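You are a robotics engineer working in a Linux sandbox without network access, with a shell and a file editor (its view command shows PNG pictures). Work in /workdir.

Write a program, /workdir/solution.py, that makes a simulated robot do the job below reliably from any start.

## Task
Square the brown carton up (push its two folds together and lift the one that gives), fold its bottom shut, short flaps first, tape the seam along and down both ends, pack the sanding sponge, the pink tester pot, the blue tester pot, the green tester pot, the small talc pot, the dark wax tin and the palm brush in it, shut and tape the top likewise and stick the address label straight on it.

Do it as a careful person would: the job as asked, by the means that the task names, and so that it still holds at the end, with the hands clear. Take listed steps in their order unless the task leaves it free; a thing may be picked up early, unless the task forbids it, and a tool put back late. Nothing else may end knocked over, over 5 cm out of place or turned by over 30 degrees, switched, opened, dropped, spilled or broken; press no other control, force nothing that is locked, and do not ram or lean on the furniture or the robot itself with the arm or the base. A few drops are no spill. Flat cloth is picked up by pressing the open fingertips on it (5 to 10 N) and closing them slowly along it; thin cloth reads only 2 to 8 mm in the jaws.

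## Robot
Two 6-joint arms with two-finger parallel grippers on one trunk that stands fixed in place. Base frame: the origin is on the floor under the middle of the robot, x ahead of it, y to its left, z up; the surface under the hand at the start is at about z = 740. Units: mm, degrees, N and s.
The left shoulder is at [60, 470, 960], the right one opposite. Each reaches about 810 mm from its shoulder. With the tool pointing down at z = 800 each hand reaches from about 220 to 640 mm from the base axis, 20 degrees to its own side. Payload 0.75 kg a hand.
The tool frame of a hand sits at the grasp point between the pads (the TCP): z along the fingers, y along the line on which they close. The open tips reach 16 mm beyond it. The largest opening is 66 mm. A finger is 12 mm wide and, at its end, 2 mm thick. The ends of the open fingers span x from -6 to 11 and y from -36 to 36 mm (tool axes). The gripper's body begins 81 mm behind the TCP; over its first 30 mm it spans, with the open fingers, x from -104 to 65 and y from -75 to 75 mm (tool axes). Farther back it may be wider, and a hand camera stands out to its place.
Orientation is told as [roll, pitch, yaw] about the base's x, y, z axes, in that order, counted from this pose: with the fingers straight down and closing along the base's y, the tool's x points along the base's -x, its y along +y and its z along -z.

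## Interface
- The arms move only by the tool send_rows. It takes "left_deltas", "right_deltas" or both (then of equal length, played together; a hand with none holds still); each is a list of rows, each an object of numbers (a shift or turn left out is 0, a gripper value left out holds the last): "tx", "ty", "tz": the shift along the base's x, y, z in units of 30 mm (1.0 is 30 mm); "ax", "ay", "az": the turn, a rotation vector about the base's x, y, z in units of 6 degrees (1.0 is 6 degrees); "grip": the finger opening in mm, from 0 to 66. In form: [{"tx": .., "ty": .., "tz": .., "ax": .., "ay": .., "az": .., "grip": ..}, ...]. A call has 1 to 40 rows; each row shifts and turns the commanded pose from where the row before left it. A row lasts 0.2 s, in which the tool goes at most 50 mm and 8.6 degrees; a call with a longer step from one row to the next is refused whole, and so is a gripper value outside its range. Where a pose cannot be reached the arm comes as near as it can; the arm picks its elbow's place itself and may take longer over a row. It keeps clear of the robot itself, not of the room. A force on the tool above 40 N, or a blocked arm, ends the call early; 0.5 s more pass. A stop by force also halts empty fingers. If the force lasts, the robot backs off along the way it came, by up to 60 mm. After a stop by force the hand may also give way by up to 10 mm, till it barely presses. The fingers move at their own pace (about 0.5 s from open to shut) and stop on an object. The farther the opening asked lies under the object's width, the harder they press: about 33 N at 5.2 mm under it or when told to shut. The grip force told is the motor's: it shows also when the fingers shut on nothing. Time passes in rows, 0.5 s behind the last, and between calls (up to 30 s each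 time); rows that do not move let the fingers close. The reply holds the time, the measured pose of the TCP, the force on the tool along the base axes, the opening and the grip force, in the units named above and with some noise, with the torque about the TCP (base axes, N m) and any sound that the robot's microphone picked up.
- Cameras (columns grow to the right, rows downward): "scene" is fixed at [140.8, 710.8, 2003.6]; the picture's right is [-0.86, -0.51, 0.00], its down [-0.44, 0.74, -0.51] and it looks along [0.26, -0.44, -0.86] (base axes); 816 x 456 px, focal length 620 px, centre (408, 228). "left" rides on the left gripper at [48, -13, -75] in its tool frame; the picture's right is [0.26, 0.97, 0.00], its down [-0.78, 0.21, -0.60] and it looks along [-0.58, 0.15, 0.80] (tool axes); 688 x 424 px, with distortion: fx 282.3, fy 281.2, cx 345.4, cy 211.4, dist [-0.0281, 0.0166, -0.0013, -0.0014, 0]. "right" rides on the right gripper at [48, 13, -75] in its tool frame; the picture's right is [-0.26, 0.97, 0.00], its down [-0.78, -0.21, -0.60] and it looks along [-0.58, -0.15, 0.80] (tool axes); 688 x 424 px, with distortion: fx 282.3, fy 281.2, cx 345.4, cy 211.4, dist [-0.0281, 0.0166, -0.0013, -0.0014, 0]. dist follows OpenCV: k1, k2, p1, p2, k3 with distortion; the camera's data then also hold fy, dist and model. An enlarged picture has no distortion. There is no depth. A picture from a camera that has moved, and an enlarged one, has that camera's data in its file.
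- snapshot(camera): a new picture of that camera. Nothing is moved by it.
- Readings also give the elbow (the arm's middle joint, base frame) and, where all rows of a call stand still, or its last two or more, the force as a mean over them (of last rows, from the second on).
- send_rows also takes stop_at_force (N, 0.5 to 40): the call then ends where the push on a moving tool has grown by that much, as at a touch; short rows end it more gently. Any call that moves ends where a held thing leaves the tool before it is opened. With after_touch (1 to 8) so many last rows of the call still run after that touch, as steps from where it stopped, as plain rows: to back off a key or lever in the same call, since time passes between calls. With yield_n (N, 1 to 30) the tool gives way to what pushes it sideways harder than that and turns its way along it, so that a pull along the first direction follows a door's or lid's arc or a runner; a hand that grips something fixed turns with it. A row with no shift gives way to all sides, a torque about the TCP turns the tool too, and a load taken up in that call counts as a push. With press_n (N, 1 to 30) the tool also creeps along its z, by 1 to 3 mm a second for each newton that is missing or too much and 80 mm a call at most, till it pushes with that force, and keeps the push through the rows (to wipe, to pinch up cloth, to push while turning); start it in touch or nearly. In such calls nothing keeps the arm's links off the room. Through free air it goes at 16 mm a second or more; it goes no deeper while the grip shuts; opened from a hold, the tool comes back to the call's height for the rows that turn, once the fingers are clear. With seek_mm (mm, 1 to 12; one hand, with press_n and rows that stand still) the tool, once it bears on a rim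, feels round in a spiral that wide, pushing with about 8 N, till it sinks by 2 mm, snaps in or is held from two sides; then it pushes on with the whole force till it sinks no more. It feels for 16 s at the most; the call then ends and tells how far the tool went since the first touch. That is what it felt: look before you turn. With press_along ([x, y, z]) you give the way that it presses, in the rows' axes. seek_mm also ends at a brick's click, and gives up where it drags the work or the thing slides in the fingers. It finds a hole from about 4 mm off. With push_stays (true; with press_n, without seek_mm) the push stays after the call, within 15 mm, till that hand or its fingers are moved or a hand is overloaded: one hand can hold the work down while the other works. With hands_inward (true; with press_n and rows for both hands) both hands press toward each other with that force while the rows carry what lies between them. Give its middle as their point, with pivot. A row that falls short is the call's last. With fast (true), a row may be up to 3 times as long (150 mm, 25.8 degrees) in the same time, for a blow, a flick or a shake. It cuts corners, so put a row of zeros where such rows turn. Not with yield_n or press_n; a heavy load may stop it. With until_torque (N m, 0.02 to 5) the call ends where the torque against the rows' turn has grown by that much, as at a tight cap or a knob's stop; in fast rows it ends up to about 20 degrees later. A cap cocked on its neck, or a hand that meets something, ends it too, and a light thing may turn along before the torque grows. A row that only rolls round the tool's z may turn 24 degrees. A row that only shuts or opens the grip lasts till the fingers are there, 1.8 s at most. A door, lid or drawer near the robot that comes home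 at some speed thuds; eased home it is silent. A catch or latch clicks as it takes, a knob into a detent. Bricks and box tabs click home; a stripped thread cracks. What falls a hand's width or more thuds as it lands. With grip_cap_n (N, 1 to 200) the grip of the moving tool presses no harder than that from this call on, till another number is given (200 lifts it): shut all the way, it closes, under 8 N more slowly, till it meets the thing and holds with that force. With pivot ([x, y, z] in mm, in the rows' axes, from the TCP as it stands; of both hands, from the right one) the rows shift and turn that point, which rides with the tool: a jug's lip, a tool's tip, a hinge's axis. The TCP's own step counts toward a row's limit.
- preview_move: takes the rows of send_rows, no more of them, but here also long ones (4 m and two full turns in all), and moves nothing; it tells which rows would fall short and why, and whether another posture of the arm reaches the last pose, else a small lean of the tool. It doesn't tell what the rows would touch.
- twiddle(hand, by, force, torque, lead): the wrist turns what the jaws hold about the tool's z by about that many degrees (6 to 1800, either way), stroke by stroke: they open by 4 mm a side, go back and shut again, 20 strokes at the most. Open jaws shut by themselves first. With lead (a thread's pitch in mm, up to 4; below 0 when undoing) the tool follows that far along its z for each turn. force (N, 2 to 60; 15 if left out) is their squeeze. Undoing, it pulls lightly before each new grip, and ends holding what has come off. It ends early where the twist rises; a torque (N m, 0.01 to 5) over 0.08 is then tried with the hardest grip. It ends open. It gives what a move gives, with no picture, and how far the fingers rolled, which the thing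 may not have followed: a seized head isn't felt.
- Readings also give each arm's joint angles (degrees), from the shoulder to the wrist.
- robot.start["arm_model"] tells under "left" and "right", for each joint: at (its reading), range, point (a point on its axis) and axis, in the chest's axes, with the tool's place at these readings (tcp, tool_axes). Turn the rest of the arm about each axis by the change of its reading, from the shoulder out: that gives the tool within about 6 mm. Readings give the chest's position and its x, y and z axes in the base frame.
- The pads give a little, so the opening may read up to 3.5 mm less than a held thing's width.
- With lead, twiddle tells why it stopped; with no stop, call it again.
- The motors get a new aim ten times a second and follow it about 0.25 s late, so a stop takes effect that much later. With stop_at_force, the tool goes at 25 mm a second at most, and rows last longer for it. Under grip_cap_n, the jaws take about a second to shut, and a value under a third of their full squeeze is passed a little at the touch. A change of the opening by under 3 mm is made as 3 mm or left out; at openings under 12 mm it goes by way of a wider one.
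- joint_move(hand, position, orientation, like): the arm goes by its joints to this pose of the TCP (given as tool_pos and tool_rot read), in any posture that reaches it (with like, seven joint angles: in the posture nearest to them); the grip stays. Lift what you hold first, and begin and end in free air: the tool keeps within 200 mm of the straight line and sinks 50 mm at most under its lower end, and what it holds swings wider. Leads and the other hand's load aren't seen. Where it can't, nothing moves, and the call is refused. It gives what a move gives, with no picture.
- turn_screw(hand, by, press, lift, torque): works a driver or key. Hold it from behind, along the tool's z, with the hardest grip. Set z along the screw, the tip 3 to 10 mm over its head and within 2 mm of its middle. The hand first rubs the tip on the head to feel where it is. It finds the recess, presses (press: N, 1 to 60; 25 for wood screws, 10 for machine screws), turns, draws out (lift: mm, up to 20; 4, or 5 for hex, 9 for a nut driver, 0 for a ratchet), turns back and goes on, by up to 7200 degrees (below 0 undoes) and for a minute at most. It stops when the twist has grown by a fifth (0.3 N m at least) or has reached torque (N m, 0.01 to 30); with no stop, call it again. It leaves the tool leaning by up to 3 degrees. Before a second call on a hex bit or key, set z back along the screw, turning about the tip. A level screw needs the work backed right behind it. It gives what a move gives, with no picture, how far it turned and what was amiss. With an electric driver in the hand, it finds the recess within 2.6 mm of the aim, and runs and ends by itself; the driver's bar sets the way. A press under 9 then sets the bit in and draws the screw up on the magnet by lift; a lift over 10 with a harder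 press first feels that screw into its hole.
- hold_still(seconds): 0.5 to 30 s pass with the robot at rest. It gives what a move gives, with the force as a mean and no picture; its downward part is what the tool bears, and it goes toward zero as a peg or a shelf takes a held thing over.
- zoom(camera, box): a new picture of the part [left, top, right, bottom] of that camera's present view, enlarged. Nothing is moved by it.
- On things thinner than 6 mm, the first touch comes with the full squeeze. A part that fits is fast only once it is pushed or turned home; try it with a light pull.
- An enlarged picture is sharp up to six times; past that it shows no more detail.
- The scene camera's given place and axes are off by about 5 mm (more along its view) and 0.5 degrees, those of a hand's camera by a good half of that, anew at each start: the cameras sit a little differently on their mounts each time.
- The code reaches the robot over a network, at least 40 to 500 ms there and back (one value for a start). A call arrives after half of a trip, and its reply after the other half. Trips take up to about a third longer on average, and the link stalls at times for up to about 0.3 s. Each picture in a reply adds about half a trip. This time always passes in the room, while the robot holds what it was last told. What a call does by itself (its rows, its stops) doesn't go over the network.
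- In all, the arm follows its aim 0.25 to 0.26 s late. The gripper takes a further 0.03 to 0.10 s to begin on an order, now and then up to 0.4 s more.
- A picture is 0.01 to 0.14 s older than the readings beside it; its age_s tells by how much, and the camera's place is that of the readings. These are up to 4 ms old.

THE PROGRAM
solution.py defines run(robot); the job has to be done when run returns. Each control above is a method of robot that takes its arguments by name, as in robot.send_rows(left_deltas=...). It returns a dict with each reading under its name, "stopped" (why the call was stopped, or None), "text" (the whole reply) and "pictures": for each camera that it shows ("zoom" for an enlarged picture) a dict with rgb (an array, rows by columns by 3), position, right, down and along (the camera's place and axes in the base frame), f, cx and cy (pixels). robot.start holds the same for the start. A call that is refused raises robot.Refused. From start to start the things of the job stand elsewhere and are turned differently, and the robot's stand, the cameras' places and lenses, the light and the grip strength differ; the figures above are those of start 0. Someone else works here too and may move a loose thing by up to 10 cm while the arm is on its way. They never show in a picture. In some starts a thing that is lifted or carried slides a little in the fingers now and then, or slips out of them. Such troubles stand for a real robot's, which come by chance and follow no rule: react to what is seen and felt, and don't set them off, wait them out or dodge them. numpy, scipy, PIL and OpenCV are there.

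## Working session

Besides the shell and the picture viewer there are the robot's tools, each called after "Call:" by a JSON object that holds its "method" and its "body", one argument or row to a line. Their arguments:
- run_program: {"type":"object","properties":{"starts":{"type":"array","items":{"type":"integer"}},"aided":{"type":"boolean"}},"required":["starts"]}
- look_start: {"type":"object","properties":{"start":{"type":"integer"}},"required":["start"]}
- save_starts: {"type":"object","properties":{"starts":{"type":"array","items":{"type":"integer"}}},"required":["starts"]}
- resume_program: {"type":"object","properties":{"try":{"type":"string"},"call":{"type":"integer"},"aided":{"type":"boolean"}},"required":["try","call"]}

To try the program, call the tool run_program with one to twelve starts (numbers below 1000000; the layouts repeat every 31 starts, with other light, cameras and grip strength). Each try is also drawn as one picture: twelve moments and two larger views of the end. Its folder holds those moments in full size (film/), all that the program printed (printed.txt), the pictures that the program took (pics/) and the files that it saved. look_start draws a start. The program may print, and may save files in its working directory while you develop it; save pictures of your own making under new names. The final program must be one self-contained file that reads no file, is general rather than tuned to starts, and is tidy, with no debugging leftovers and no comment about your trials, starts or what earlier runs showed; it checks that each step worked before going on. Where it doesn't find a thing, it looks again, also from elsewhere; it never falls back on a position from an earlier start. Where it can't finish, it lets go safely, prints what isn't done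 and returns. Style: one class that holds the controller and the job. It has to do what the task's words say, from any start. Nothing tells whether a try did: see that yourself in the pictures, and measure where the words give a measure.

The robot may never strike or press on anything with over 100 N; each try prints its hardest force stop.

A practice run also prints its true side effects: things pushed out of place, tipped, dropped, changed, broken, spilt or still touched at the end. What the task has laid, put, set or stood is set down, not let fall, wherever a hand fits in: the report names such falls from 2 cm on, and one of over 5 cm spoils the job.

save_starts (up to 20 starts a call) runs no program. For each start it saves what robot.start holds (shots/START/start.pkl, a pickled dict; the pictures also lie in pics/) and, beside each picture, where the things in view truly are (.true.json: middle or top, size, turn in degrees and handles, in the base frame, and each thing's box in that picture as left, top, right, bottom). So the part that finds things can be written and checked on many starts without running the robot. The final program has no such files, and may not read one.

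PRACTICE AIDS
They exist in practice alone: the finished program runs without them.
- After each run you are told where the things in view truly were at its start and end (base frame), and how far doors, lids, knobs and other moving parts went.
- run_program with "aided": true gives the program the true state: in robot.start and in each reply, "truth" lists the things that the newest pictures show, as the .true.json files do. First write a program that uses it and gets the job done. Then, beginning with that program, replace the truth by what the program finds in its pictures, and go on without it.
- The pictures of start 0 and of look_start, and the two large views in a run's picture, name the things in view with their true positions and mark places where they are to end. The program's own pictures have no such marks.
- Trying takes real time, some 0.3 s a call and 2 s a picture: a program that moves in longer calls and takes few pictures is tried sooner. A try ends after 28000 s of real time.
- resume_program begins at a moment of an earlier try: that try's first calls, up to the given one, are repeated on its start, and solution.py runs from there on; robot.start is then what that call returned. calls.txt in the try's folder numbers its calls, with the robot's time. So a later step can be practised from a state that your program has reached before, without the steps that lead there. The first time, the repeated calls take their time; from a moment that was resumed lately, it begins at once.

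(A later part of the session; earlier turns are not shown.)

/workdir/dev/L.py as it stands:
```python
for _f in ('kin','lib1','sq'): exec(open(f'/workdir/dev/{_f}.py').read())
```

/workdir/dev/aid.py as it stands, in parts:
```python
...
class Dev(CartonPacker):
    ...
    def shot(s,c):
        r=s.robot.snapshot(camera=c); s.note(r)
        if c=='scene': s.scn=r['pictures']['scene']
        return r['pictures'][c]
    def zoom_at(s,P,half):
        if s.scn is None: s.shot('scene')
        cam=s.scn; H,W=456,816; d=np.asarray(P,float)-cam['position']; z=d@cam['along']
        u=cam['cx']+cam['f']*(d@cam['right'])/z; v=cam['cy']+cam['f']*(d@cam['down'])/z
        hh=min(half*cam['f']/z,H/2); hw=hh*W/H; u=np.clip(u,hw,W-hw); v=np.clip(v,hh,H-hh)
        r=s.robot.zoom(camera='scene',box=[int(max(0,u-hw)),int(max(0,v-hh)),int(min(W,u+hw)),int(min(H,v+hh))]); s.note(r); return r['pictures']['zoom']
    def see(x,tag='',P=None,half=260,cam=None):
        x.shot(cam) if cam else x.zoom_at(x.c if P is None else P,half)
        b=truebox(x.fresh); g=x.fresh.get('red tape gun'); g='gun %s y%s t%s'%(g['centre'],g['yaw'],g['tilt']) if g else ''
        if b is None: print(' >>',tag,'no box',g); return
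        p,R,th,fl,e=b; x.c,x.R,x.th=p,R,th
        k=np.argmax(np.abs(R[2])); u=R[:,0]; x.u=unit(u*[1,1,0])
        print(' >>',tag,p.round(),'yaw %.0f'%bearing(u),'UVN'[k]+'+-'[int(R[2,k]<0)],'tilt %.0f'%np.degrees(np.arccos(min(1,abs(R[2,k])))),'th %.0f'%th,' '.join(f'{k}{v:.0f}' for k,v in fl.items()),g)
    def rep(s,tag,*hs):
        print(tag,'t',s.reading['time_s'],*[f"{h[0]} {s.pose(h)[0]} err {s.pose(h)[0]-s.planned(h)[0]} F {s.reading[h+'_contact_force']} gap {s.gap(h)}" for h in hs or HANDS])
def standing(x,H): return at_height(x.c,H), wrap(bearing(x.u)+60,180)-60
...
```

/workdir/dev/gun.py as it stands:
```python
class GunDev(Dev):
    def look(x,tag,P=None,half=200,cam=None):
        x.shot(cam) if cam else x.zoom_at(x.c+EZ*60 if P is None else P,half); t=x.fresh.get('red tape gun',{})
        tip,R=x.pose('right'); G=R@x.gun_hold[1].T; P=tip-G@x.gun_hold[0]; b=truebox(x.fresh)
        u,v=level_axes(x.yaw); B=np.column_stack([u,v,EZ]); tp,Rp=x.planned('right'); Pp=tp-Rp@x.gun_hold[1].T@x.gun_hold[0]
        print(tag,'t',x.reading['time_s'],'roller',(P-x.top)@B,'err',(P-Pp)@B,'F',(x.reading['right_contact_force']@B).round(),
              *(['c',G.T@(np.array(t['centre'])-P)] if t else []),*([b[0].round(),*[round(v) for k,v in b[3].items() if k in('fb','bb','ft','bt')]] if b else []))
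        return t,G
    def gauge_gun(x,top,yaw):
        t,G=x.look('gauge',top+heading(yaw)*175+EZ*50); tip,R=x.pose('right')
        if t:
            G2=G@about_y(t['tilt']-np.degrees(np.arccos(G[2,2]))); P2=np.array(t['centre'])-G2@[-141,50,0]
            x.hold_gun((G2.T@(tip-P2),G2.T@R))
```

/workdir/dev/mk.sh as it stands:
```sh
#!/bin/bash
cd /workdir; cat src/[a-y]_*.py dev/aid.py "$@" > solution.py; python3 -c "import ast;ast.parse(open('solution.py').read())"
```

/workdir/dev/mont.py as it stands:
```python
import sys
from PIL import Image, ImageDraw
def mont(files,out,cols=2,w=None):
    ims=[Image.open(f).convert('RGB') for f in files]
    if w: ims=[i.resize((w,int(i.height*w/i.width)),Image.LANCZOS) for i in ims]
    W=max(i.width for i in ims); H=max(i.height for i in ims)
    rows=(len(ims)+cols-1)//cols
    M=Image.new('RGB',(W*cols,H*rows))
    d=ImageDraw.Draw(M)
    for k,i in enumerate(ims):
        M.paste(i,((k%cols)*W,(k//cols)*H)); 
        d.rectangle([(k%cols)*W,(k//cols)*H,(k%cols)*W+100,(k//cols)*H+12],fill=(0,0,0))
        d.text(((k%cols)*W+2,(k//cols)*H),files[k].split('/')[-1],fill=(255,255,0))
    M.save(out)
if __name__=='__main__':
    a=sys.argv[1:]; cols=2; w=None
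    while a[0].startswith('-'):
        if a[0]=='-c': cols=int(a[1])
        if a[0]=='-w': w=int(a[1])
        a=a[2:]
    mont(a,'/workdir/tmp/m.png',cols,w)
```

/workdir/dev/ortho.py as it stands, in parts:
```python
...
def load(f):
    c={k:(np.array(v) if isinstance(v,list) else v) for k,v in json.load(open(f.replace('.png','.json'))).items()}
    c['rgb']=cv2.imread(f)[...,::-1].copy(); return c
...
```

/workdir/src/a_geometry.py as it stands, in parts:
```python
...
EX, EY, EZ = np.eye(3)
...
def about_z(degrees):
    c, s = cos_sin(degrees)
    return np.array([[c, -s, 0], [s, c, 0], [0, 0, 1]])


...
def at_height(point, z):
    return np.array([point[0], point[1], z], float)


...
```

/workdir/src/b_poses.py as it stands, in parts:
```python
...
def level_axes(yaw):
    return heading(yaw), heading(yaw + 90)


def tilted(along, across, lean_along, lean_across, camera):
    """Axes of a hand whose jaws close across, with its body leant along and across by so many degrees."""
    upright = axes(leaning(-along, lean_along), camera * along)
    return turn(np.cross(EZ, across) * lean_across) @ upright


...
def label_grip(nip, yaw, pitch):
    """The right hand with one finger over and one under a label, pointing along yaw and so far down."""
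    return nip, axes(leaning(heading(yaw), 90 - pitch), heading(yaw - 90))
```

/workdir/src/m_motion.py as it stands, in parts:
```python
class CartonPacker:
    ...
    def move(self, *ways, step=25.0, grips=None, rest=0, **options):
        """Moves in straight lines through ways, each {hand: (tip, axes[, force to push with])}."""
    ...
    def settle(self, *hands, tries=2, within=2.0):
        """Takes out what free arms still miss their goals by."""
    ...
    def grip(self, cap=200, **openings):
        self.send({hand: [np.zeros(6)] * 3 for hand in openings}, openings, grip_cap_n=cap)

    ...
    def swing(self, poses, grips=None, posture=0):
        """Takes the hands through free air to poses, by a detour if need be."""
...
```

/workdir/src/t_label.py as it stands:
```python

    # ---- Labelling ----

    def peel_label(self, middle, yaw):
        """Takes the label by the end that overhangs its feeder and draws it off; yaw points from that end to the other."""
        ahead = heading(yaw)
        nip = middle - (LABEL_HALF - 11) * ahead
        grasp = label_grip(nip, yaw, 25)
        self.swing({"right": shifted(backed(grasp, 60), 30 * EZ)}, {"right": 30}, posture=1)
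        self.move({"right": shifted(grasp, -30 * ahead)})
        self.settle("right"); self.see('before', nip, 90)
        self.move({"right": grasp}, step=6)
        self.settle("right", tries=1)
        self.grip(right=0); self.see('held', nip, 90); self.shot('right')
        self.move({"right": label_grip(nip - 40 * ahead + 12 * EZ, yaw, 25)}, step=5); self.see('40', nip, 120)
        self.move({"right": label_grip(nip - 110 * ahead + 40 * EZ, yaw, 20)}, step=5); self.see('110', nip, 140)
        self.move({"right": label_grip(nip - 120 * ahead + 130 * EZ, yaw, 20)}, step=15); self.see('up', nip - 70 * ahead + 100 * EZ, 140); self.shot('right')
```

Call:
{"method": "resume_program", "body": {
  "try": "074_start9",
  "call": 494,
  "aided": true
}}

```text
start 9: the program ran to its end; ended at 951 s after 19 calls; force stops 1, the hardest at 40 N; side effects: kit label is still touched; picture: runs/075_start9/film.png
truly, at the start (base frame, mm): brown carton middle [427.0, 141.0, 742.0], turned -87.0 degrees; sanding sponge middle [427.0, 377.0, 752.0], turned 69.0 degrees; brown carton inside top [377.0, 139.0, 828.0], turned -87.0 degrees; pink tester pot middle [332.0, 340.0, 762.0], turned -96.0 degrees; blue tester pot middle [435.0, 478.0, 762.0], turned 137.0 degrees; green tester pot middle [331.0, 558.0, 762.0], turned 155.0 degrees; small talc pot middle [517.0, 519.0, 762.0], turned -69.0 degrees; dark wax tin middle [302.0, 414.0, 753.0], turned -56.0 degrees; palm brush middle [270.0, 278.0, 761.0], turned 70.0 degrees; address label middle [518.0, -369.0, 815.0], turned -87.0 degrees; brown carton back bottom flap middle [337.0, -34.0, 752.0], turned to 0.0 degrees (shut 90.0, open 0.0); brown carton front bottom flap middle [328.0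, 136.0, 742.0], turned to 0.0 degrees (shut 90.0, open 0.0); brown carton left bottom flap middle [330.0, 171.0, 749.0], turned to 0.0 degrees (shut 90.0, open 0.0); brown carton back wall middle [436.0, -28.0, 752.0], turned to 178.0 degrees (shut 90.0, open 0.0); brown carton left wall middle [425.0, 176.0, 749.0], turned to 2.0 degrees (shut 90.0, open 0.0); brown carton back top flap middle [534.0, -23.0, 752.0], turned to 0.0 degrees (shut 90.0, open 0.0)
truly, at the end (base frame, mm): brown carton middle [470.0, 11.0, 797.0], turned -76.0 degrees; green tester pot middle [406.0, -22.0, 765.0], turned 157.0 degrees; address label middle [388.0, -373.0, 917.0], turned -87.0 degrees; brown carton left wall middle [356.0, 105.0, 797.0], turned to 87.8 degrees (shut 90.0, open 0.0); brown carton left top flap middle [369.0, 64.0, 844.0], turned to 96.5 degrees (shut 90.0, open 0.0); brown carton front top flap middle [428.0, 1.0, 853.0], turned to 90.2 degrees (shut 90.0, open 0.0); brown carton back top flap middle [345.0, -27.0, 853.0], turned to 90.1 degrees (shut 90.0, open 0.0); brown carton back bottom flap middle [345.0, -27.0, 742.0], turned to 89.9 degrees (shut 90.0, open 0.0); brown carton back wall middle [303.0, -38.0, 798.0], turned to 92.2 degrees (shut 90.0, open 0.0); brown carton right top flap middle [405.0, -90.0, 848.0], turned to 91.9 degrees (shut 90.0, open 0.0); brown carton right bottom flap middle [405.0, -90.0, 746.0], turned to 89.7 degrees (shut 90.0, open 0.0); label feeder middle [544.0, -368.0, 777.0], turned -87.0 degrees; red tape gun middle [479.0, -263.0, 769.0], turned 6.0 degrees; brown carton right wall middle [417.0, -131.0, 797.0], turned to 87.8 degrees (shut 90.0, open 0.0); carton leaflet middle [735.0, 327.0, 873.0], turned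 -94.0 degrees
truly, parts that move: brown carton back bottom flap turns from 90 (shut) to 0 (open) degrees: 0 at the start, 0 to 89.9 on the way, 89.9 at the end; brown carton front bottom flap turns from 90 (shut) to 0 (open) degrees: 0 at the start, 0 to 90 on the way, 90 at the end; brown carton left bottom flap turns from 90 (shut) to 0 (open) degrees: 0 at the start, 0 to 89.8 on the way, 89.7 at the end; brown carton back wall turns from 90 (shut) to 0 (open) degrees: 178 at the start, 92.2 to 178 on the way, 92.2 at the end; brown carton left wall turns from 90 (shut) to 0 (open) degrees: 2 at the start, 2 to 87.8 on the way, 87.8 at the end; brown carton back top flap turns from 90 (shut) to 0 (open) degrees: 0 at the start, 0 to 90.5 on the way, 90.1 at the end; brown carton left top flap turns from 90 (shut) to 0 (open) degrees: 96.9 at the start, 96.5 to 96.9 on the way, 96.5 at the end; brown carton front top flap turns from 90 (shut) to 0 (open) degrees: 88.3 at the start, 85.5 to 90.3 on the way, 90.2 at the end
 >> start [387. -13. 797.] yaw -76 V+ tilt 0 th 88 fb90 ft90 bt90 lb90 lt96 rb90 rt92 gun [479.0, -263.0, 769.0] y6.0 t0
 >> before [387. -13. 797.] yaw -76 V+ tilt 0 th 88 ft90 bt90 lb90 lt96 rb90 rt92 gun [479.0, -263.0, 769.0] y6.0 t0
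    label {'centre': [518.0, -369.0, 815.0], 'size': [76.0, 114.0, 0.0], 'yaw': -87.0, 'tilt': 0, 'foot_top_z': [814.0, 816.0]}
 t 938.2 r [ 443.4 -372.7  815.5] err [1.3 0.3 0.5] F [-2.4, -1.6, 6.3] gap 29.7
 >> held [387. -13. 797.] yaw -76 V+ tilt 0 th 88 ft90 bt90 lb90 lt96 rb90 rt92 gun [479.0, -263.0, 769.0] y6.0 t0
    label {'centre': [520.0, -369.0, 819.0], 'size': [76.0, 114.0, 0.0], 'yaw': -88.0, 'tilt': 0, 'foot_top_z': [815.0, 824.0]}
 t 941.5 r [ 476.2 -368.7  823.8] err [4.1 2.7 8.8] F [-12.2, -0.9, 17.6] gap 2.2
 >> 40 [387. -14. 797.] yaw -76 V+ tilt 0 th 88 ft90 bt90 lt96 rb90 rt92 gun [479.0, -263.0, 769.0] y6.0 t0
    label {'centre': [476.0, -374.0, 819.0], 'size': [76.0, 114.0, 0.0], 'yaw': -88.0, 'tilt': 8, 'foot_top_z': [810.0, 829.0]}
 t 944.4 r [ 432.2 -372.4  827.1] err [0.1 1.1 0.1] F [3.8, 0.5, -7.7] gap 0.0
 >> 110 [387. -14. 797.] yaw -76 V+ tilt 0 th 88 ft90 bt90 lt96 rb90 rt92 gun [479.0, -263.0, 769.0] y6.0 t0
    label {'centre': [398.0, -375.0, 826.0], 'size': [76.0, 114.0, 0.0], 'yaw': -88.0, 'tilt': 36, 'foot_top_z': [794.0, 857.0]}
 t 948.5 r [ 361.4 -373.8  856.2] err [-0.8  3.4  1.2] F [3.6, 2.3, -6.9] gap 0.0
 >> up [387. -14. 797.] yaw -76 V+ tilt 0 th 88 ft90 bt90 lt96 rb90 rt92 gun [479.0, -263.0, 769.0] y6.0 t0
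    label {'centre': [388.0, -373.0, 917.0], 'size': [76.0, 114.0, 0.0], 'yaw': -87.0, 'tilt': 36, 'foot_top_z': [886.0, 948.0]}
 t 950.8 r [ 351.1 -375.6  947.1] err [-1.1  2.   2.1] F [-0.3, 0.8, -6.8] gap 0.0
```

```bash
cd /workdir; ls runs/075_start9/pics/*.png; python3 dev/mont.py -c 3 -w 620 $(ls runs/075_start9/pics/*.png | tail -7)
```

```text
runs/075_start9/pics/559_zoom.png
runs/075_start9/pics/560_scene.png
runs/075_start9/pics/561_zoom.png
runs/075_start9/pics/567_zoom.png
runs/075_start9/pics/570_zoom.png
runs/075_start9/pics/571_right.png
runs/075_start9/pics/573_zoom.png
runs/075_start9/pics/575_zoom.png
runs/075_start9/pics/577_zoom.png
runs/075_start9/pics/578_right.png
```

View /workdir/tmp/m.png

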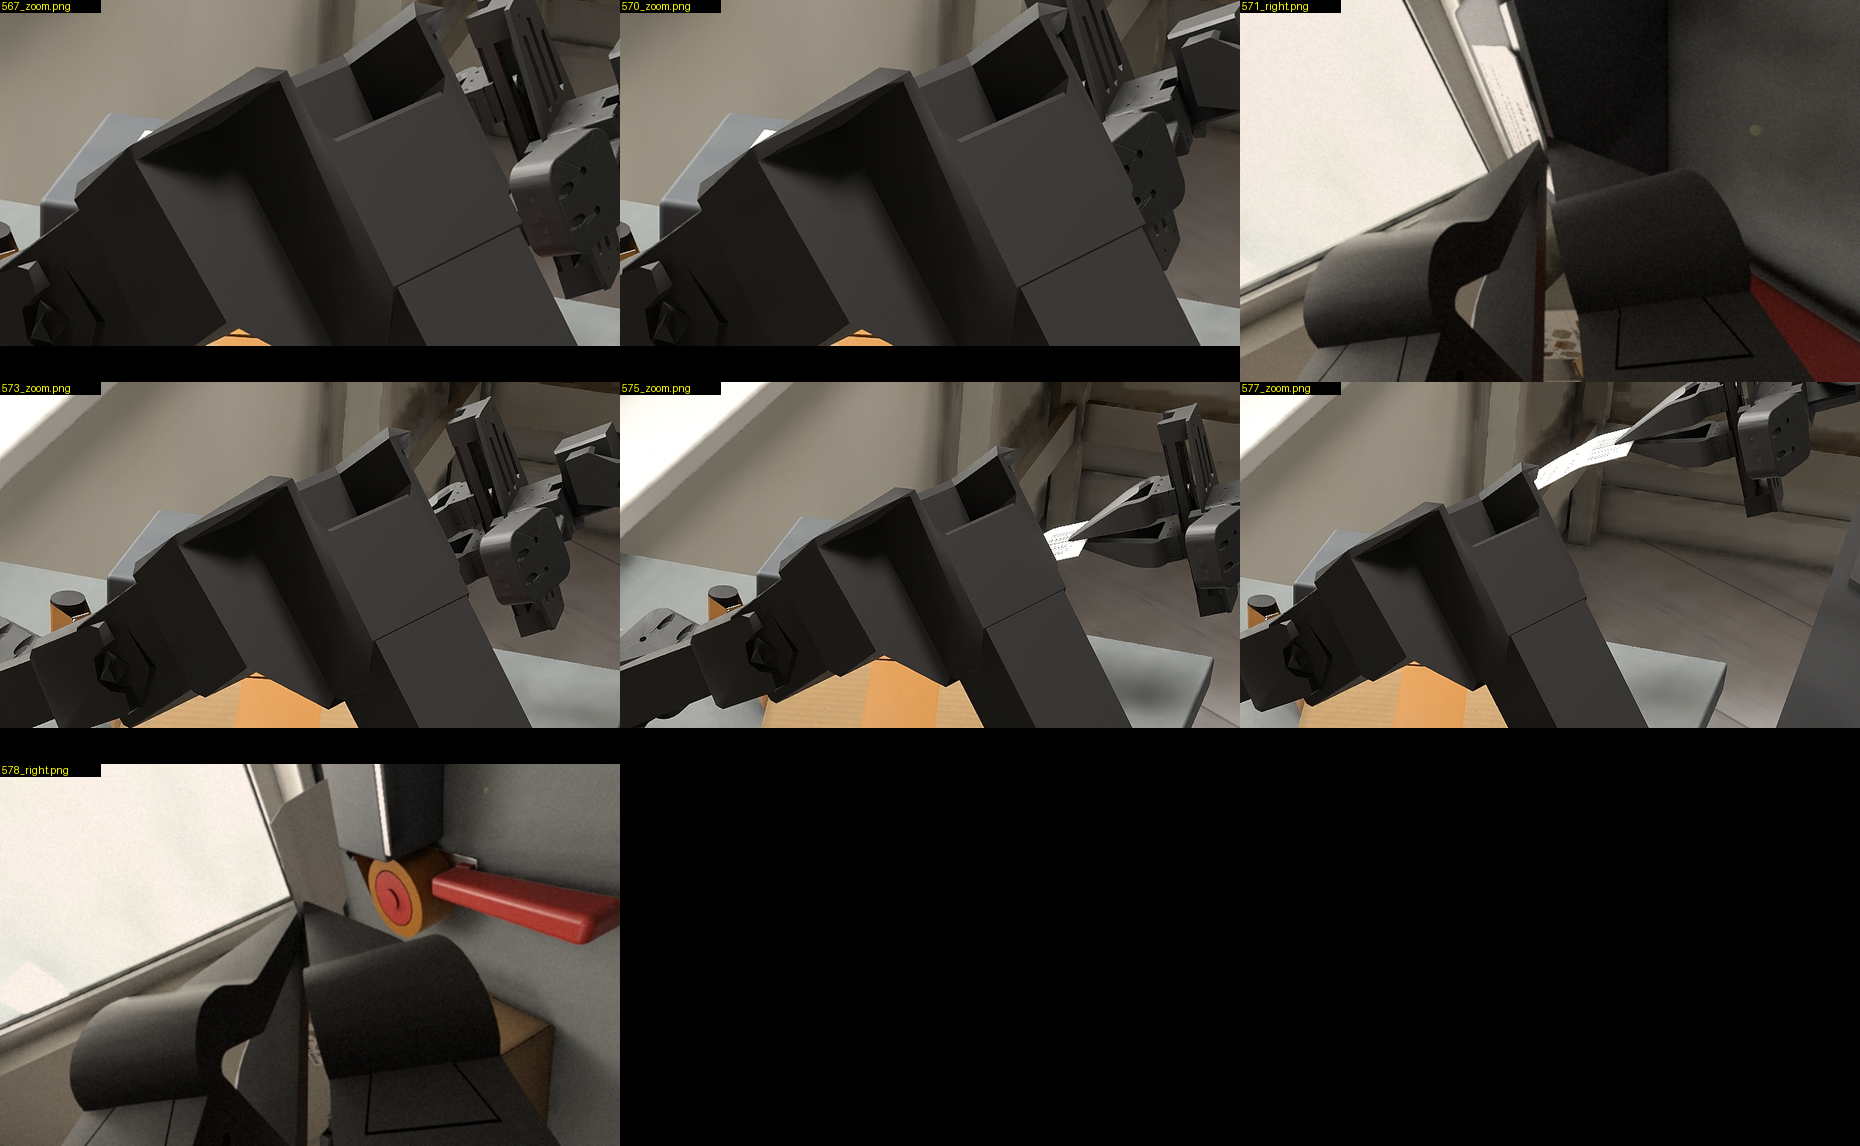

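```bash
cd /workdir; tail -2 runs/075_start9/calls.txt; cat >> src/t_label.py <<'E'

    def stick_label(self, top, yaw):
        """Lays the label, free end first, along yaw on the carton's top, lets go and rubs it down."""
        ahead, across = level_axes(yaw)

        def nip(along, up, pitch=20):
            return {"right": label_grip(top + along * ahead + up * EZ, yaw, pitch)}

        def rub(along, aside=0.0, up=0.0, force=0.0):
            return {"left": (top + along * ahead + aside * across + up * EZ, tilted(ahead, across, 30, 0, 1), -force * EZ)}

        self.swing(nip(-30, 130), posture=1)
        self.swing(rub(110, 0, 120), {"left": 0})
        self.move(nip(-30, 75), step=15)
        self.settle("right"); self.see('above', top, 150)
        self.move(nip(-32, 50), nip(-38, 30), step=6); self.see('30', top, 150)
        self.move(nip(-43, 14), step=6); self.see('14', top, 150)
        self.move(rub(30, 0, 25), step=15)
        self.settle("left")
        self.move(rub(30), rub(30, force=10), rub(50, force=10), rub(5, force=10), step=6, rest=2); self.see('pressed', top, 150); self.shot('left')
        self.grip(right=12); self.see('open', top, 150); self.shot('left')
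        self.move(nip(-75, 10), step=4); self.see('back', top, 150); self.shot('left')
        self.move(nip(-120, 80))
        self.move(rub(-52, force=10), step=6); self.see('rubbed', top, 150); self.shot('left')
        self.move(rub(-52), rub(-20, 0, 60), rub(100, 0, 140)); self.see('done', top, 150); self.shot('left')
E
cat > dev/e.py <<'E'
def lab(x): 
    t=x.fresh.get('address label'); print('    label',t and {k:v for k,v in t.items() if k not in('name','box','size')})
def run(robot):
    x=GunDev(robot,1500); x.shot('scene'); x.see('start')
    x.top,x.yaw=standing(x,858.); x.blocks['carton']=(at_height(x.top,800),about_z(x.yaw),np.array([125,90,60.]))
    x.see=lambda t,P,h:(x.zoom_at(P,h),x.rep(t),lab(x))
    x.stick_label(x.top,x.yaw+180)
E
dev/mk.sh dev/gun.py dev/e.py
```

```text
512 951.0 s zoom
513 951.2 s snapshot
```

Call:
{"method": "resume_program", "body": {
  "try": "075_start9",
  "call": 513,
  "aided": true
}}

```text
start 9: the program ran to its end; ended at 992 s after 31 calls; force stops 0; side effects: none; picture: runs/076_start9/film.png
truly, at the start (base frame, mm): brown carton middle [427.0, 141.0, 742.0], turned -87.0 degrees; sanding sponge middle [427.0, 377.0, 752.0], turned 69.0 degrees; brown carton inside top [377.0, 139.0, 828.0], turned -87.0 degrees; pink tester pot middle [332.0, 340.0, 762.0], turned -96.0 degrees; blue tester pot middle [435.0, 478.0, 762.0], turned 137.0 degrees; green tester pot middle [331.0, 558.0, 762.0], turned 155.0 degrees; small talc pot middle [517.0, 519.0, 762.0], turned -69.0 degrees; dark wax tin middle [302.0, 414.0, 753.0], turned -56.0 degrees; palm brush middle [270.0, 278.0, 761.0], turned 70.0 degrees; address label middle [518.0, -369.0, 815.0], turned -87.0 degrees;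 brown carton back bottom flap middle [337.0, -34.0, 752.0], turned to 0.0 degrees (shut 90.0, open 0.0); brown carton front bottom flap middle [328.0, 136.0, 742.0], turned to 0.0 degrees (shut 90.0, open 0.0); brown carton left bottom flap middle [330.0, 171.0, 749.0], turned to 0.0 degrees (shut 90.0, open 0.0); brown carton back wall middle [436.0, -28.0, 752.0], turned to 178.0 degrees (shut 90.0, open 0.0); brown carton left wall middle [425.0, 176.0, 749.0], turned to 2.0 degrees (shut 90.0, open 0.0); brown carton back top flap middle [534.0, -23.0, 752.0], turned to 0.0 degrees (shut 90.0, open 0.0)
truly, at the end (base frame, mm): brown carton middle [496.0, -49.0, 797.0], turned -75.0 degrees; address label middle [428.0, -75.0, 855.0], turned 12.0 degrees; brown carton right top flap middle [432.0, -151.0, 848.0], turned to 91.8 degrees (shut 90.0, open 0.0); brown carton back top flap middle [372.0, -89.0, 853.0], turned to 90.3 degrees (shut 90.0, open 0.0); brown carton front top flap middle [455.0, -60.0, 853.0], turned to 90.3 degrees (shut 90.0, open 0.0); brown carton right wall middle [444.0, -192.0, 797.0], turned to 87.8 degrees (shut 90.0, open 0.0); brown carton left top flap middle [394.0, 2.0, 844.0], turned to 96.4 degrees (shut 90.0, open 0.0); brown carton back wall middle [330.0, -100.0, 797.0], turned to 92.2 degrees (shut 90.0, open 0.0); brown carton left wall middle [382.0, 43.0, 797.0], turned to 87.8 degrees (shut 90.0, open 0.0); brown carton front bottom flap middle [454.0, -60.0, 742.0], turned to 90.0 degrees (shut 90.0, open 0.0); red tape gun middle [479.0, -263.0, 769.0], turned 6.0 degrees; brown carton left bottom flap middle [394.0, 2.0, 745.0], turned to 89.7 degrees (shut 90.0, open 0.0); label feeder middle [544.0, -368.0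, 777.0], turned -87.0 degrees
truly, parts that move: brown carton back bottom flap turns from 90 (shut) to 0 (open) degrees: 0 at the start, 0 to 90 on the way, 90 at the end; brown carton front bottom flap turns from 90 (shut) to 0 (open) degrees: 0 at the start, 0 to 90 on the way, 90 at the end; brown carton left bottom flap turns from 90 (shut) to 0 (open) degrees: 0 at the start, 0 to 89.7 on the way, 89.7 at the end; brown carton back wall turns from 90 (shut) to 0 (open) degrees: 178 at the start, 92.2 to 178 on the way, 92.2 at the end; brown carton left wall turns from 90 (shut) to 0 (open) degrees: 2 at the start, 2 to 87.8 on the way, 87.8 at the end; brown carton back top flap turns from 90 (shut) to 0 (open) degrees: 0 at the start, 0 to 90.3 on the way, 90.3 at the end; brown carton right top flap turns from 90 (shut) to 0 (open) degrees: 91.9 at the start, 91.8 to 91.9 on the way, 91.8 at the end; brown carton right wall turns from 90 (shut) to 0 (open) degrees: 87.8 at the start, 87.8 to 87.8 on the way, 87.8 at the end
 >> start [386. -13. 797.] yaw -76 V+ tilt 0 th 88 fb90 ft90 bb90 bt90 lb90 lt96 gun [479.0, -263.0, 769.0] y6.0 t0
above t 965.2 l [359.2  94.8 975. ] err [-0.   1.1 -3. ] F [-2.2, 1.7, -0.6] gap 0.0 r [393.7 -42.1 932.8] err [-0.1 -0.1 -0.2] F [0.9, -0.2, 3.6] gap 0.0
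    label {'centre': [402.0, -9.0, 906.0], 'yaw': 12.0, 'tilt': 36, 'foot_top_z': [875.0, 936.0]}
30 t 967.8 l [359.3  94.8 975. ] err [ 0.1  1.1 -3. ] F [-2.1, 2.6, -1.3] gap 0.0 r [396.4 -49.4 887.8] err [ 0.6  0.4 -0.2] F [0.7, 0.3, 3.0] gap 0.0
    label {'centre': [403.0, -11.0, 873.0], 'yaw': 12.0, 'tilt': 19, 'foot_top_z': [855.0, 891.0]}
14 t 969.3 l [359.3  94.8 974.9] err [ 0.1  1.1 -3.1] F [-2.1, 1.0, 0.0] gap 0.0 r [396.6 -53.3 872.3] err [-0.4  1.3  0.3] F [1.1, 1.2, 1.6] gap 0.0
    label {'centre': [402.0, -13.0, 865.0], 'yaw': 12.0, 'tilt': 8, 'foot_top_z': [855.0, 875.0]}
pressed t 978.7 l [390.9  -1.4 866.1] err [5.8 6.7 8.1] F [-11.3, 18.0, 24.2] gap 0.0 r [404.5 -62.7 869.6] err [ 7.5 -8.1 -2.4] F [0.5, -4.6, 3.0] gap 0.0
    label {'centre': [411.0, -22.0, 864.0], 'yaw': 11.0, 'tilt': 6, 'foot_top_z': [854.0, 873.0]}
open t 980.4 l [391.   -1.7 866. ] err [5.9 6.4 8. ] F [-9.9, 17.1, 24.3] gap 0.0 r [395.9 -55.  870.3] err [-1.1 -0.4 -1.7] F [-1.0, -0.9, 2.0] gap 12.0
    label {'centre': [411.0, -23.0, 863.0], 'yaw': 11.0, 'tilt': 4, 'foot_top_z': [854.0, 872.0]}
back t 983.3 l [391.1  -1.9 866. ] err [6.  6.2 8. ] F [-8.5, 15.7, 25.4] gap 0.0 r [401.  -80.7 866.6] err [-3.9  4.9 -1.4] F [7.3, 6.7, -3.5] gap 11.6
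    label {'centre': [411.0, -24.0, 857.0], 'yaw': 11.0, 'tilt': 4, 'foot_top_z': [854.0, 859.0]}
rubbed t 987.8 l [409.3 -56.  866.3] err [10.1  7.3  8.3] F [-9.3, 17.0, 21.6] gap 0.0 r [ 415.4 -127.8  934. ] err [-0.6  1.4 -4. ] F [5.0, 2.2, -5.7] gap 12.0
    label {'centre': [431.0, -77.0, 856.0], 'yaw': 12.0, 'tilt': 3, 'foot_top_z': [854.0, 858.0]}
done t 991.3 l [359.5  84.9 993.8] err [-2.2  0.9 -4.2] F [5.8, -6.9, -0.5] gap 0.0 r [ 415.3 -128.1  934.8] err [-0.7  1.1 -3.2] F [3.4, 1.6, -4.2] gap 12.0
    label {'centre': [428.0, -75.0, 855.0], 'yaw': 12.0, 'tilt': 0, 'foot_top_z': [854.0, 855.0]}
```

```bash
cd /workdir; cat runs/076_start9/printed.txt | cut -c1-220; python3 dev/mont.py -c 4 -w 480 $(ls runs/076_start9/pics/*.png | tail -13)
```

```text
 >> start [386. -13. 797.] yaw -76 V+ tilt 0 th 88 fb90 ft90 bb90 bt90 lb90 lt96 gun [479.0, -263.0, 769.0] y6.0 t0
above t 965.2 l [359.2  94.8 975. ] err [-0.   1.1 -3. ] F [-2.2, 1.7, -0.6] gap 0.0 r [393.7 -42.1 932.8] err [-0.1 -0.1 -0.2] F [0.9, -0.2, 3.6] gap 0.0
    label {'centre': [402.0, -9.0, 906.0], 'yaw': 12.0, 'tilt': 36, 'foot_top_z': [875.0, 936.0]}
30 t 967.8 l [359.3  94.8 975. ] err [ 0.1  1.1 -3. ] F [-2.1, 2.6, -1.3] gap 0.0 r [396.4 -49.4 887.8] err [ 0.6  0.4 -0.2] F [0.7, 0.3, 3.0] gap 0.0
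    label {'centre': [403.0, -11.0, 873.0], 'yaw': 12.0, 'tilt': 19, 'foot_top_z': [855.0, 891.0]}
14 t 969.3 l [359.3  94.8 974.9] err [ 0.1  1.1 -3.1] F [-2.1, 1.0, 0.0] gap 0.0 r [396.6 -53.3 872.3] err [-0.4  1.3  0.3] F [1.1, 1.2, 1.6] gap 0.0
    label {'centre': [402.0, -13.0, 865.0], 'yaw': 12.0, 'tilt': 8, 'foot_top_z': [855.0, 875.0]}
pressed t 978.7 l [390.9  -1.4 866.1] err [5.8 6.7 8.1] F [-11.3, 18.0, 24.2] gap 0.0 r [404.5 -62.7 869.6] err [ 7.5 -8.1 -2.4] F [0.5, -4.6, 3.0] gap 0.0
    label {'centre': [411.0, -22.0, 864.0], 'yaw': 11.0, 'tilt': 6, 'foot_top_z': [854.0, 873.0]}
open t 980.4 l [391.   -1.7 866. ] err [5.9 6.4 8. ] F [-9.9, 17.1, 24.3] gap 0.0 r [395.9 -55.  870.3] err [-1.1 -0.4 -1.7] F [-1.0, -0.9, 2.0] gap 12.0
    label {'centre': [411.0, -23.0, 863.0], 'yaw': 11.0, 'tilt': 4, 'foot_top_z': [854.0, 872.0]}
back t 983.3 l [391.1  -1.9 866. ] err [6.  6.2 8. ] F [-8.5, 15.7, 25.4] gap 0.0 r [401.  -80.7 866.6] err [-3.9  4.9 -1.4] F [7.3, 6.7, -3.5] gap 11.6
    label {'centre': [411.0, -24.0, 857.0], 'yaw': 11.0, 'tilt': 4, 'foot_top_z': [854.0, 859.0]}
rubbed t 987.8 l [409.3 -56.  866.3] err [10.1  7.3  8.3] F [-9.3, 17.0, 21.6] gap 0.0 r [ 415.4 -127.8  934. ] err [-0.6  1.4 -4. ] F [5.0, 2.2, -5.7] gap 12.0
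    label {'centre': [431.0, -77.0, 856.0], 'yaw': 12.0, 'tilt': 3, 'foot_top_z': [854.0, 858.0]}
done t 991.3 l [359.5  84.9 993.8] err [-2.2  0.9 -4.2] F [5.8, -6.9, -0.5] gap 0.0 r [ 415.3 -128.1  934.8] err [-0.7  1.1 -3.2] F [3.4, 1.6, -4.2] gap 12.0
    label {'centre': [428.0, -75.0, 855.0], 'yaw': 12.0, 'tilt': 0, 'foot_top_z': [854.0, 855.0]}
```

View /workdir/tmp/m.png

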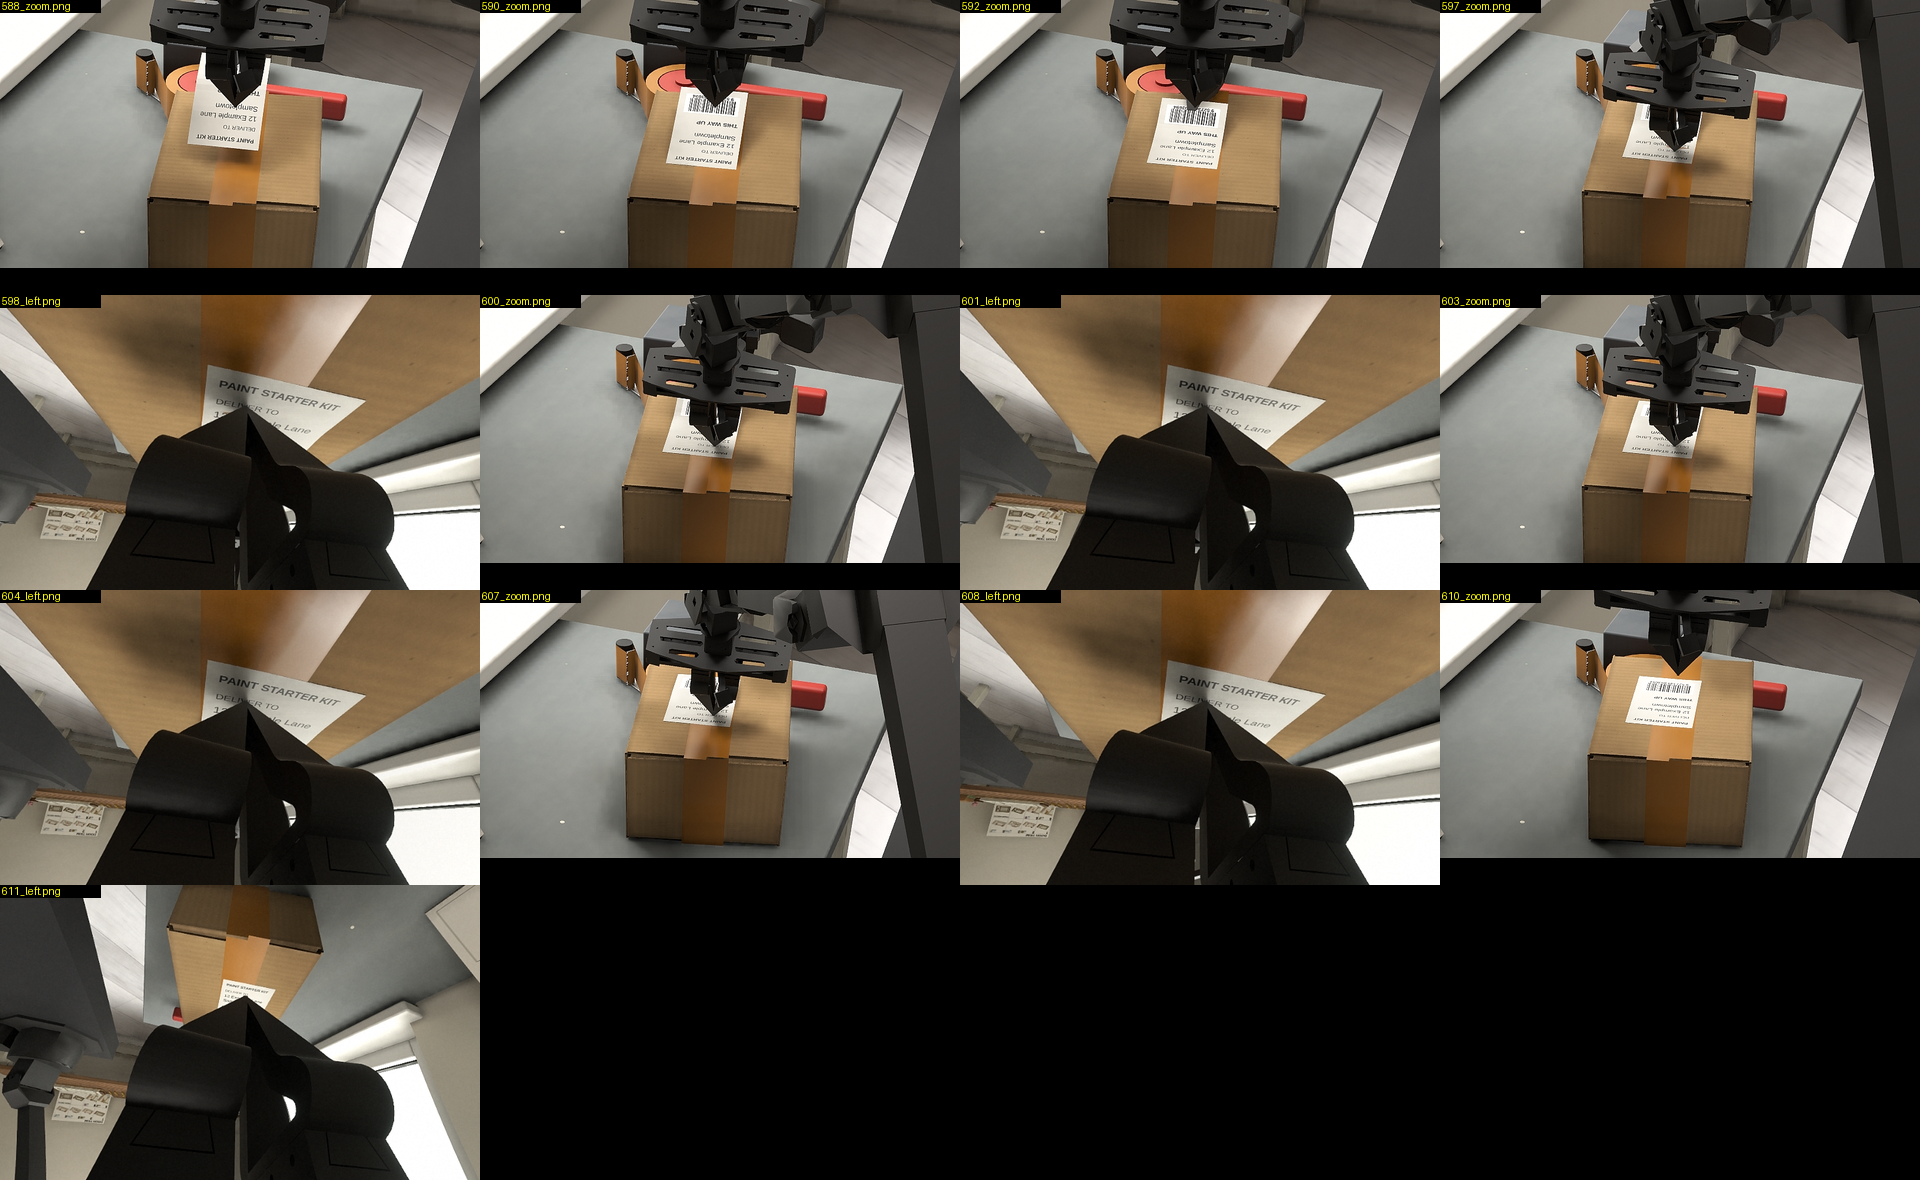

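```bash
cd /workdir; python3 - <<'E'
import pickle,cv2,numpy as np
log=pickle.load(open('runs/034_start3/cal.pkl','rb'))
print(len(log),log[1].keys())
ims=[]
for l in log:
    if l['pic']:
        print(l['h'],np.round(l['q']),np.round(l['pic']['position']))
        ims.append(cv2.resize(l['pic']['rgb'],(458,282),interpolation=cv2.INTER_AREA))
print({k:(v if k!='rgb' else v.shape) for k,v in l['pic'].items()} if l['pic'] else '')
ims=ims[::2][:12]
while len(ims)%4: ims.append(ims[0]*0)
cv2.imwrite('tmp/m.png',np.vstack([np.hstack(ims[i:i+4]) for i in range(0,len(ims),4)])[...,::-1])
E
cat dev/cal1.py; nproc
```

```text
109 dict_keys(['h', 'cmd', 'q', 'F', 'M', 'pose', 't', 'pic', 'truth', 'stop'])
left [21.  1. 99. 31. 82. 65.] [ 354.  246. 1126.]
left [ 40.  19.  85.   1. 108. -50.] [ 343.  273. 1070.]
left [ 72. -16. 122. -55.  57. -33.] [ 253.  248. 1115.]
left [ 45.  11. 113. -28.  69. -12.] [312. 306. 974.]
left [ 70.   7. 110. -55. 107. -36.] [ 245.  252. 1110.]
left [ 46.  17. 107.  25.  42. 102.] [326.  92. 965.]
left [  0.  -1. 122.  62.  63.  90.] [ 427.  354. 1068.]
left [  49.  -10.  141. -150.   12.  -82.] [ 289.  186. 1040.]
left [ 58.  28.  80. -11.  61. 109.] [320.  10. 985.]
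left [ 64.   5. 115. -55.  76. -43.] [ 304.  249. 1059.]
left [ 43.  39.  54.  13.  83. 150.] [ 466.   39. 1027.]
left [ 31.  -3.  93. -10.  56. -96.] [ 446.  321. 1169.]
left [ 46.  40.  55.  20. 112.  83.] [ 335.   58. 1034.]
left [  75.   44.   64.  -45.   77. -139.] [315. -53. 968.]
left [ 68.  29.  87. -52. 100. -47.] [ 307.  154. 1045.]
left [ 10.   6. 130.  87.  37.  86.] [448. 332. 991.]
left [ 47.  40.  51.  37. 105.  41.] [ 310.   50. 1081.]
left [ 60.  46.  60. -61. 120. -54.] [ 365.  128. 1051.]
right [ 66.  54.  41. -51.  81. -16.] [372. -18. 978.]
right [ 18.   8.  95.  22.  89. -43.] [ 361. -345. 1070.]
right [ 39.  58.  39.  26. 113. -21.] [ 408. -136.  957.]
right [49. 22. 79. 32. 71. 20.] [ 281.  -71. 1062.]
right [ 62.  17.  95. -28.  69. -23.] [ 300. -170. 1011.]
right [ 32.  -7. 113.  12.  76. -56.] [ 288. -331. 1053.]
right [ 25. -13. 145. 150.  18. 110.] [ 372. -356. 1001.]
right [49.  7. 99. 44. 39. 50.] [ 288.  -64. 1111.]
right [ 29. -14. 116.  19.  61. -74.] [ 313. -329. 1071.]
right [ 33.   3. 102.   4.  92. -31.] [ 299. -319. 1074.]
right [46. 32. 79. 23. 93. -0.] [ 296. -144.  996.]
right [ 24.   4. 104.  36.  84. -49.] [ 313. -297. 1052.]
right [ 44.  40.  59.  20. 115.  35.] [ 332. -116. 1039.]
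right [ 44.  33.  47. -24.  97. -68.] [ 468. -200. 1128.]
right [ 42. -12. 127. -65.  36. -44.] [ 378. -335. 1085.]
right [ 21.  19.  87.  -8.  71. -74.] [ 478. -375. 1022.]
right [ 58.  23.  82. -18.  67. -55.] [ 358. -129. 1022.]
right [ 60.  33.  47. -26.  84. -59.] [ 385.  -75. 1129.]
exec(open('dev/L.py').read())
np.set_printoptions(precision=2,suppress=True)
for S in (9,3):
    log=pickle.load(open(f'runs/034_start{S}/cal.pkl','rb'))
    for h in HANDS:
        L=[l for l in log if l['h']==h]; qc=np.array([ik(h,*l['cmd'],near=l['q']) for l in L]); qm=np.array([l['q'] for l in L])
        e=qc-qm; T=[]
        for l in L:
            J=fk(h,l['q'],True)[4].copy(); J[:3]/=1000; T.append(J.T@np.r_[l['F'],l['M']])
        T=np.array(T); out=[]
        for j in range(6):
            A=np.c_[np.ones(len(T)),T[:,j]]; c=np.linalg.lstsq(A,e[:,j],rcond=None)[0]; out.append([*c,np.std(e[:,j]-A@c),np.std(e[:,j]),T[:,j].std(),T[:,j].mean()])
        print(S,h); print(np.array(out).T)
2Traceback (most recent call last):
  File "<stdin>", line 7, in <module>
KeyError: 'q'
```

View /workdir/tmp/m.png

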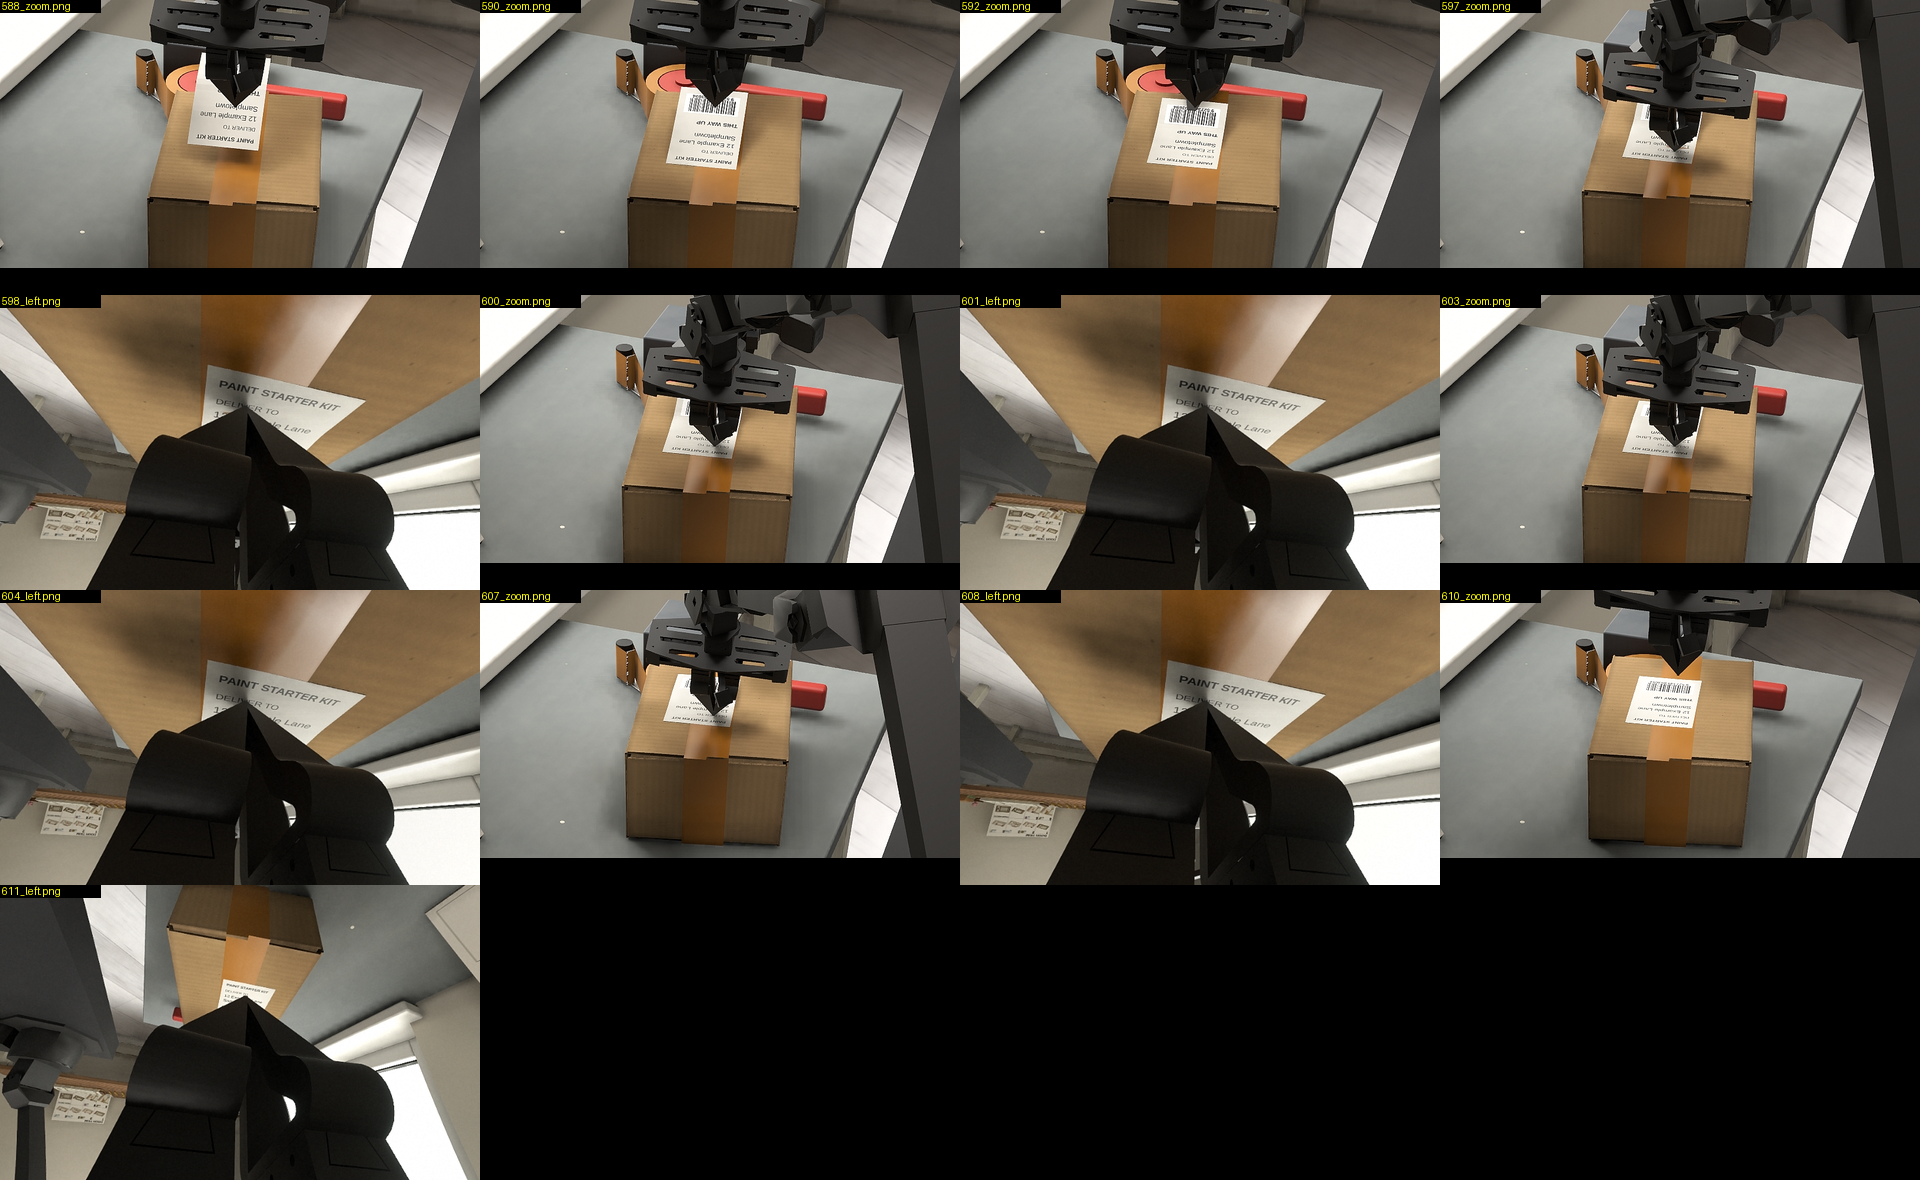

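```bash
cd /workdir; python3 - <<'E'
import pickle,cv2,numpy as np
log=pickle.load(open('runs/034_start3/cal.pkl','rb'))
ims=[cv2.resize(l['pic']['rgb'],(400,246),interpolation=cv2.INTER_AREA) for l in log if l['pic']]
for l in (log[0],log[-1]): print(l['h'],{k:(v if k!='rgb' else v.shape) for k,v in l['pic'].items()} if l['pic'] else '')
ims=ims[0:16:3]+ims[18:36:3]
cv2.imwrite('tmp/m.png',np.vstack([np.hstack(ims[i:i+4]) for i in range(0,len(ims),4)])[...,::-1])
E
```

```text
left 
scene {'position': array([ -47.2, -446.8, 1730.3]), 'right': array([ 0.7797, -0.6262,  0.    ]), 'down': array([-0.4871, -0.6064, -0.6285]), 'along': array([ 0.3936,  0.49  , -0.7778]), 'f': 501.2, 'cx': 408.0, 'cy': 228.0, 'age_s': 0.032, 'rgb': (456, 816, 3)}
```

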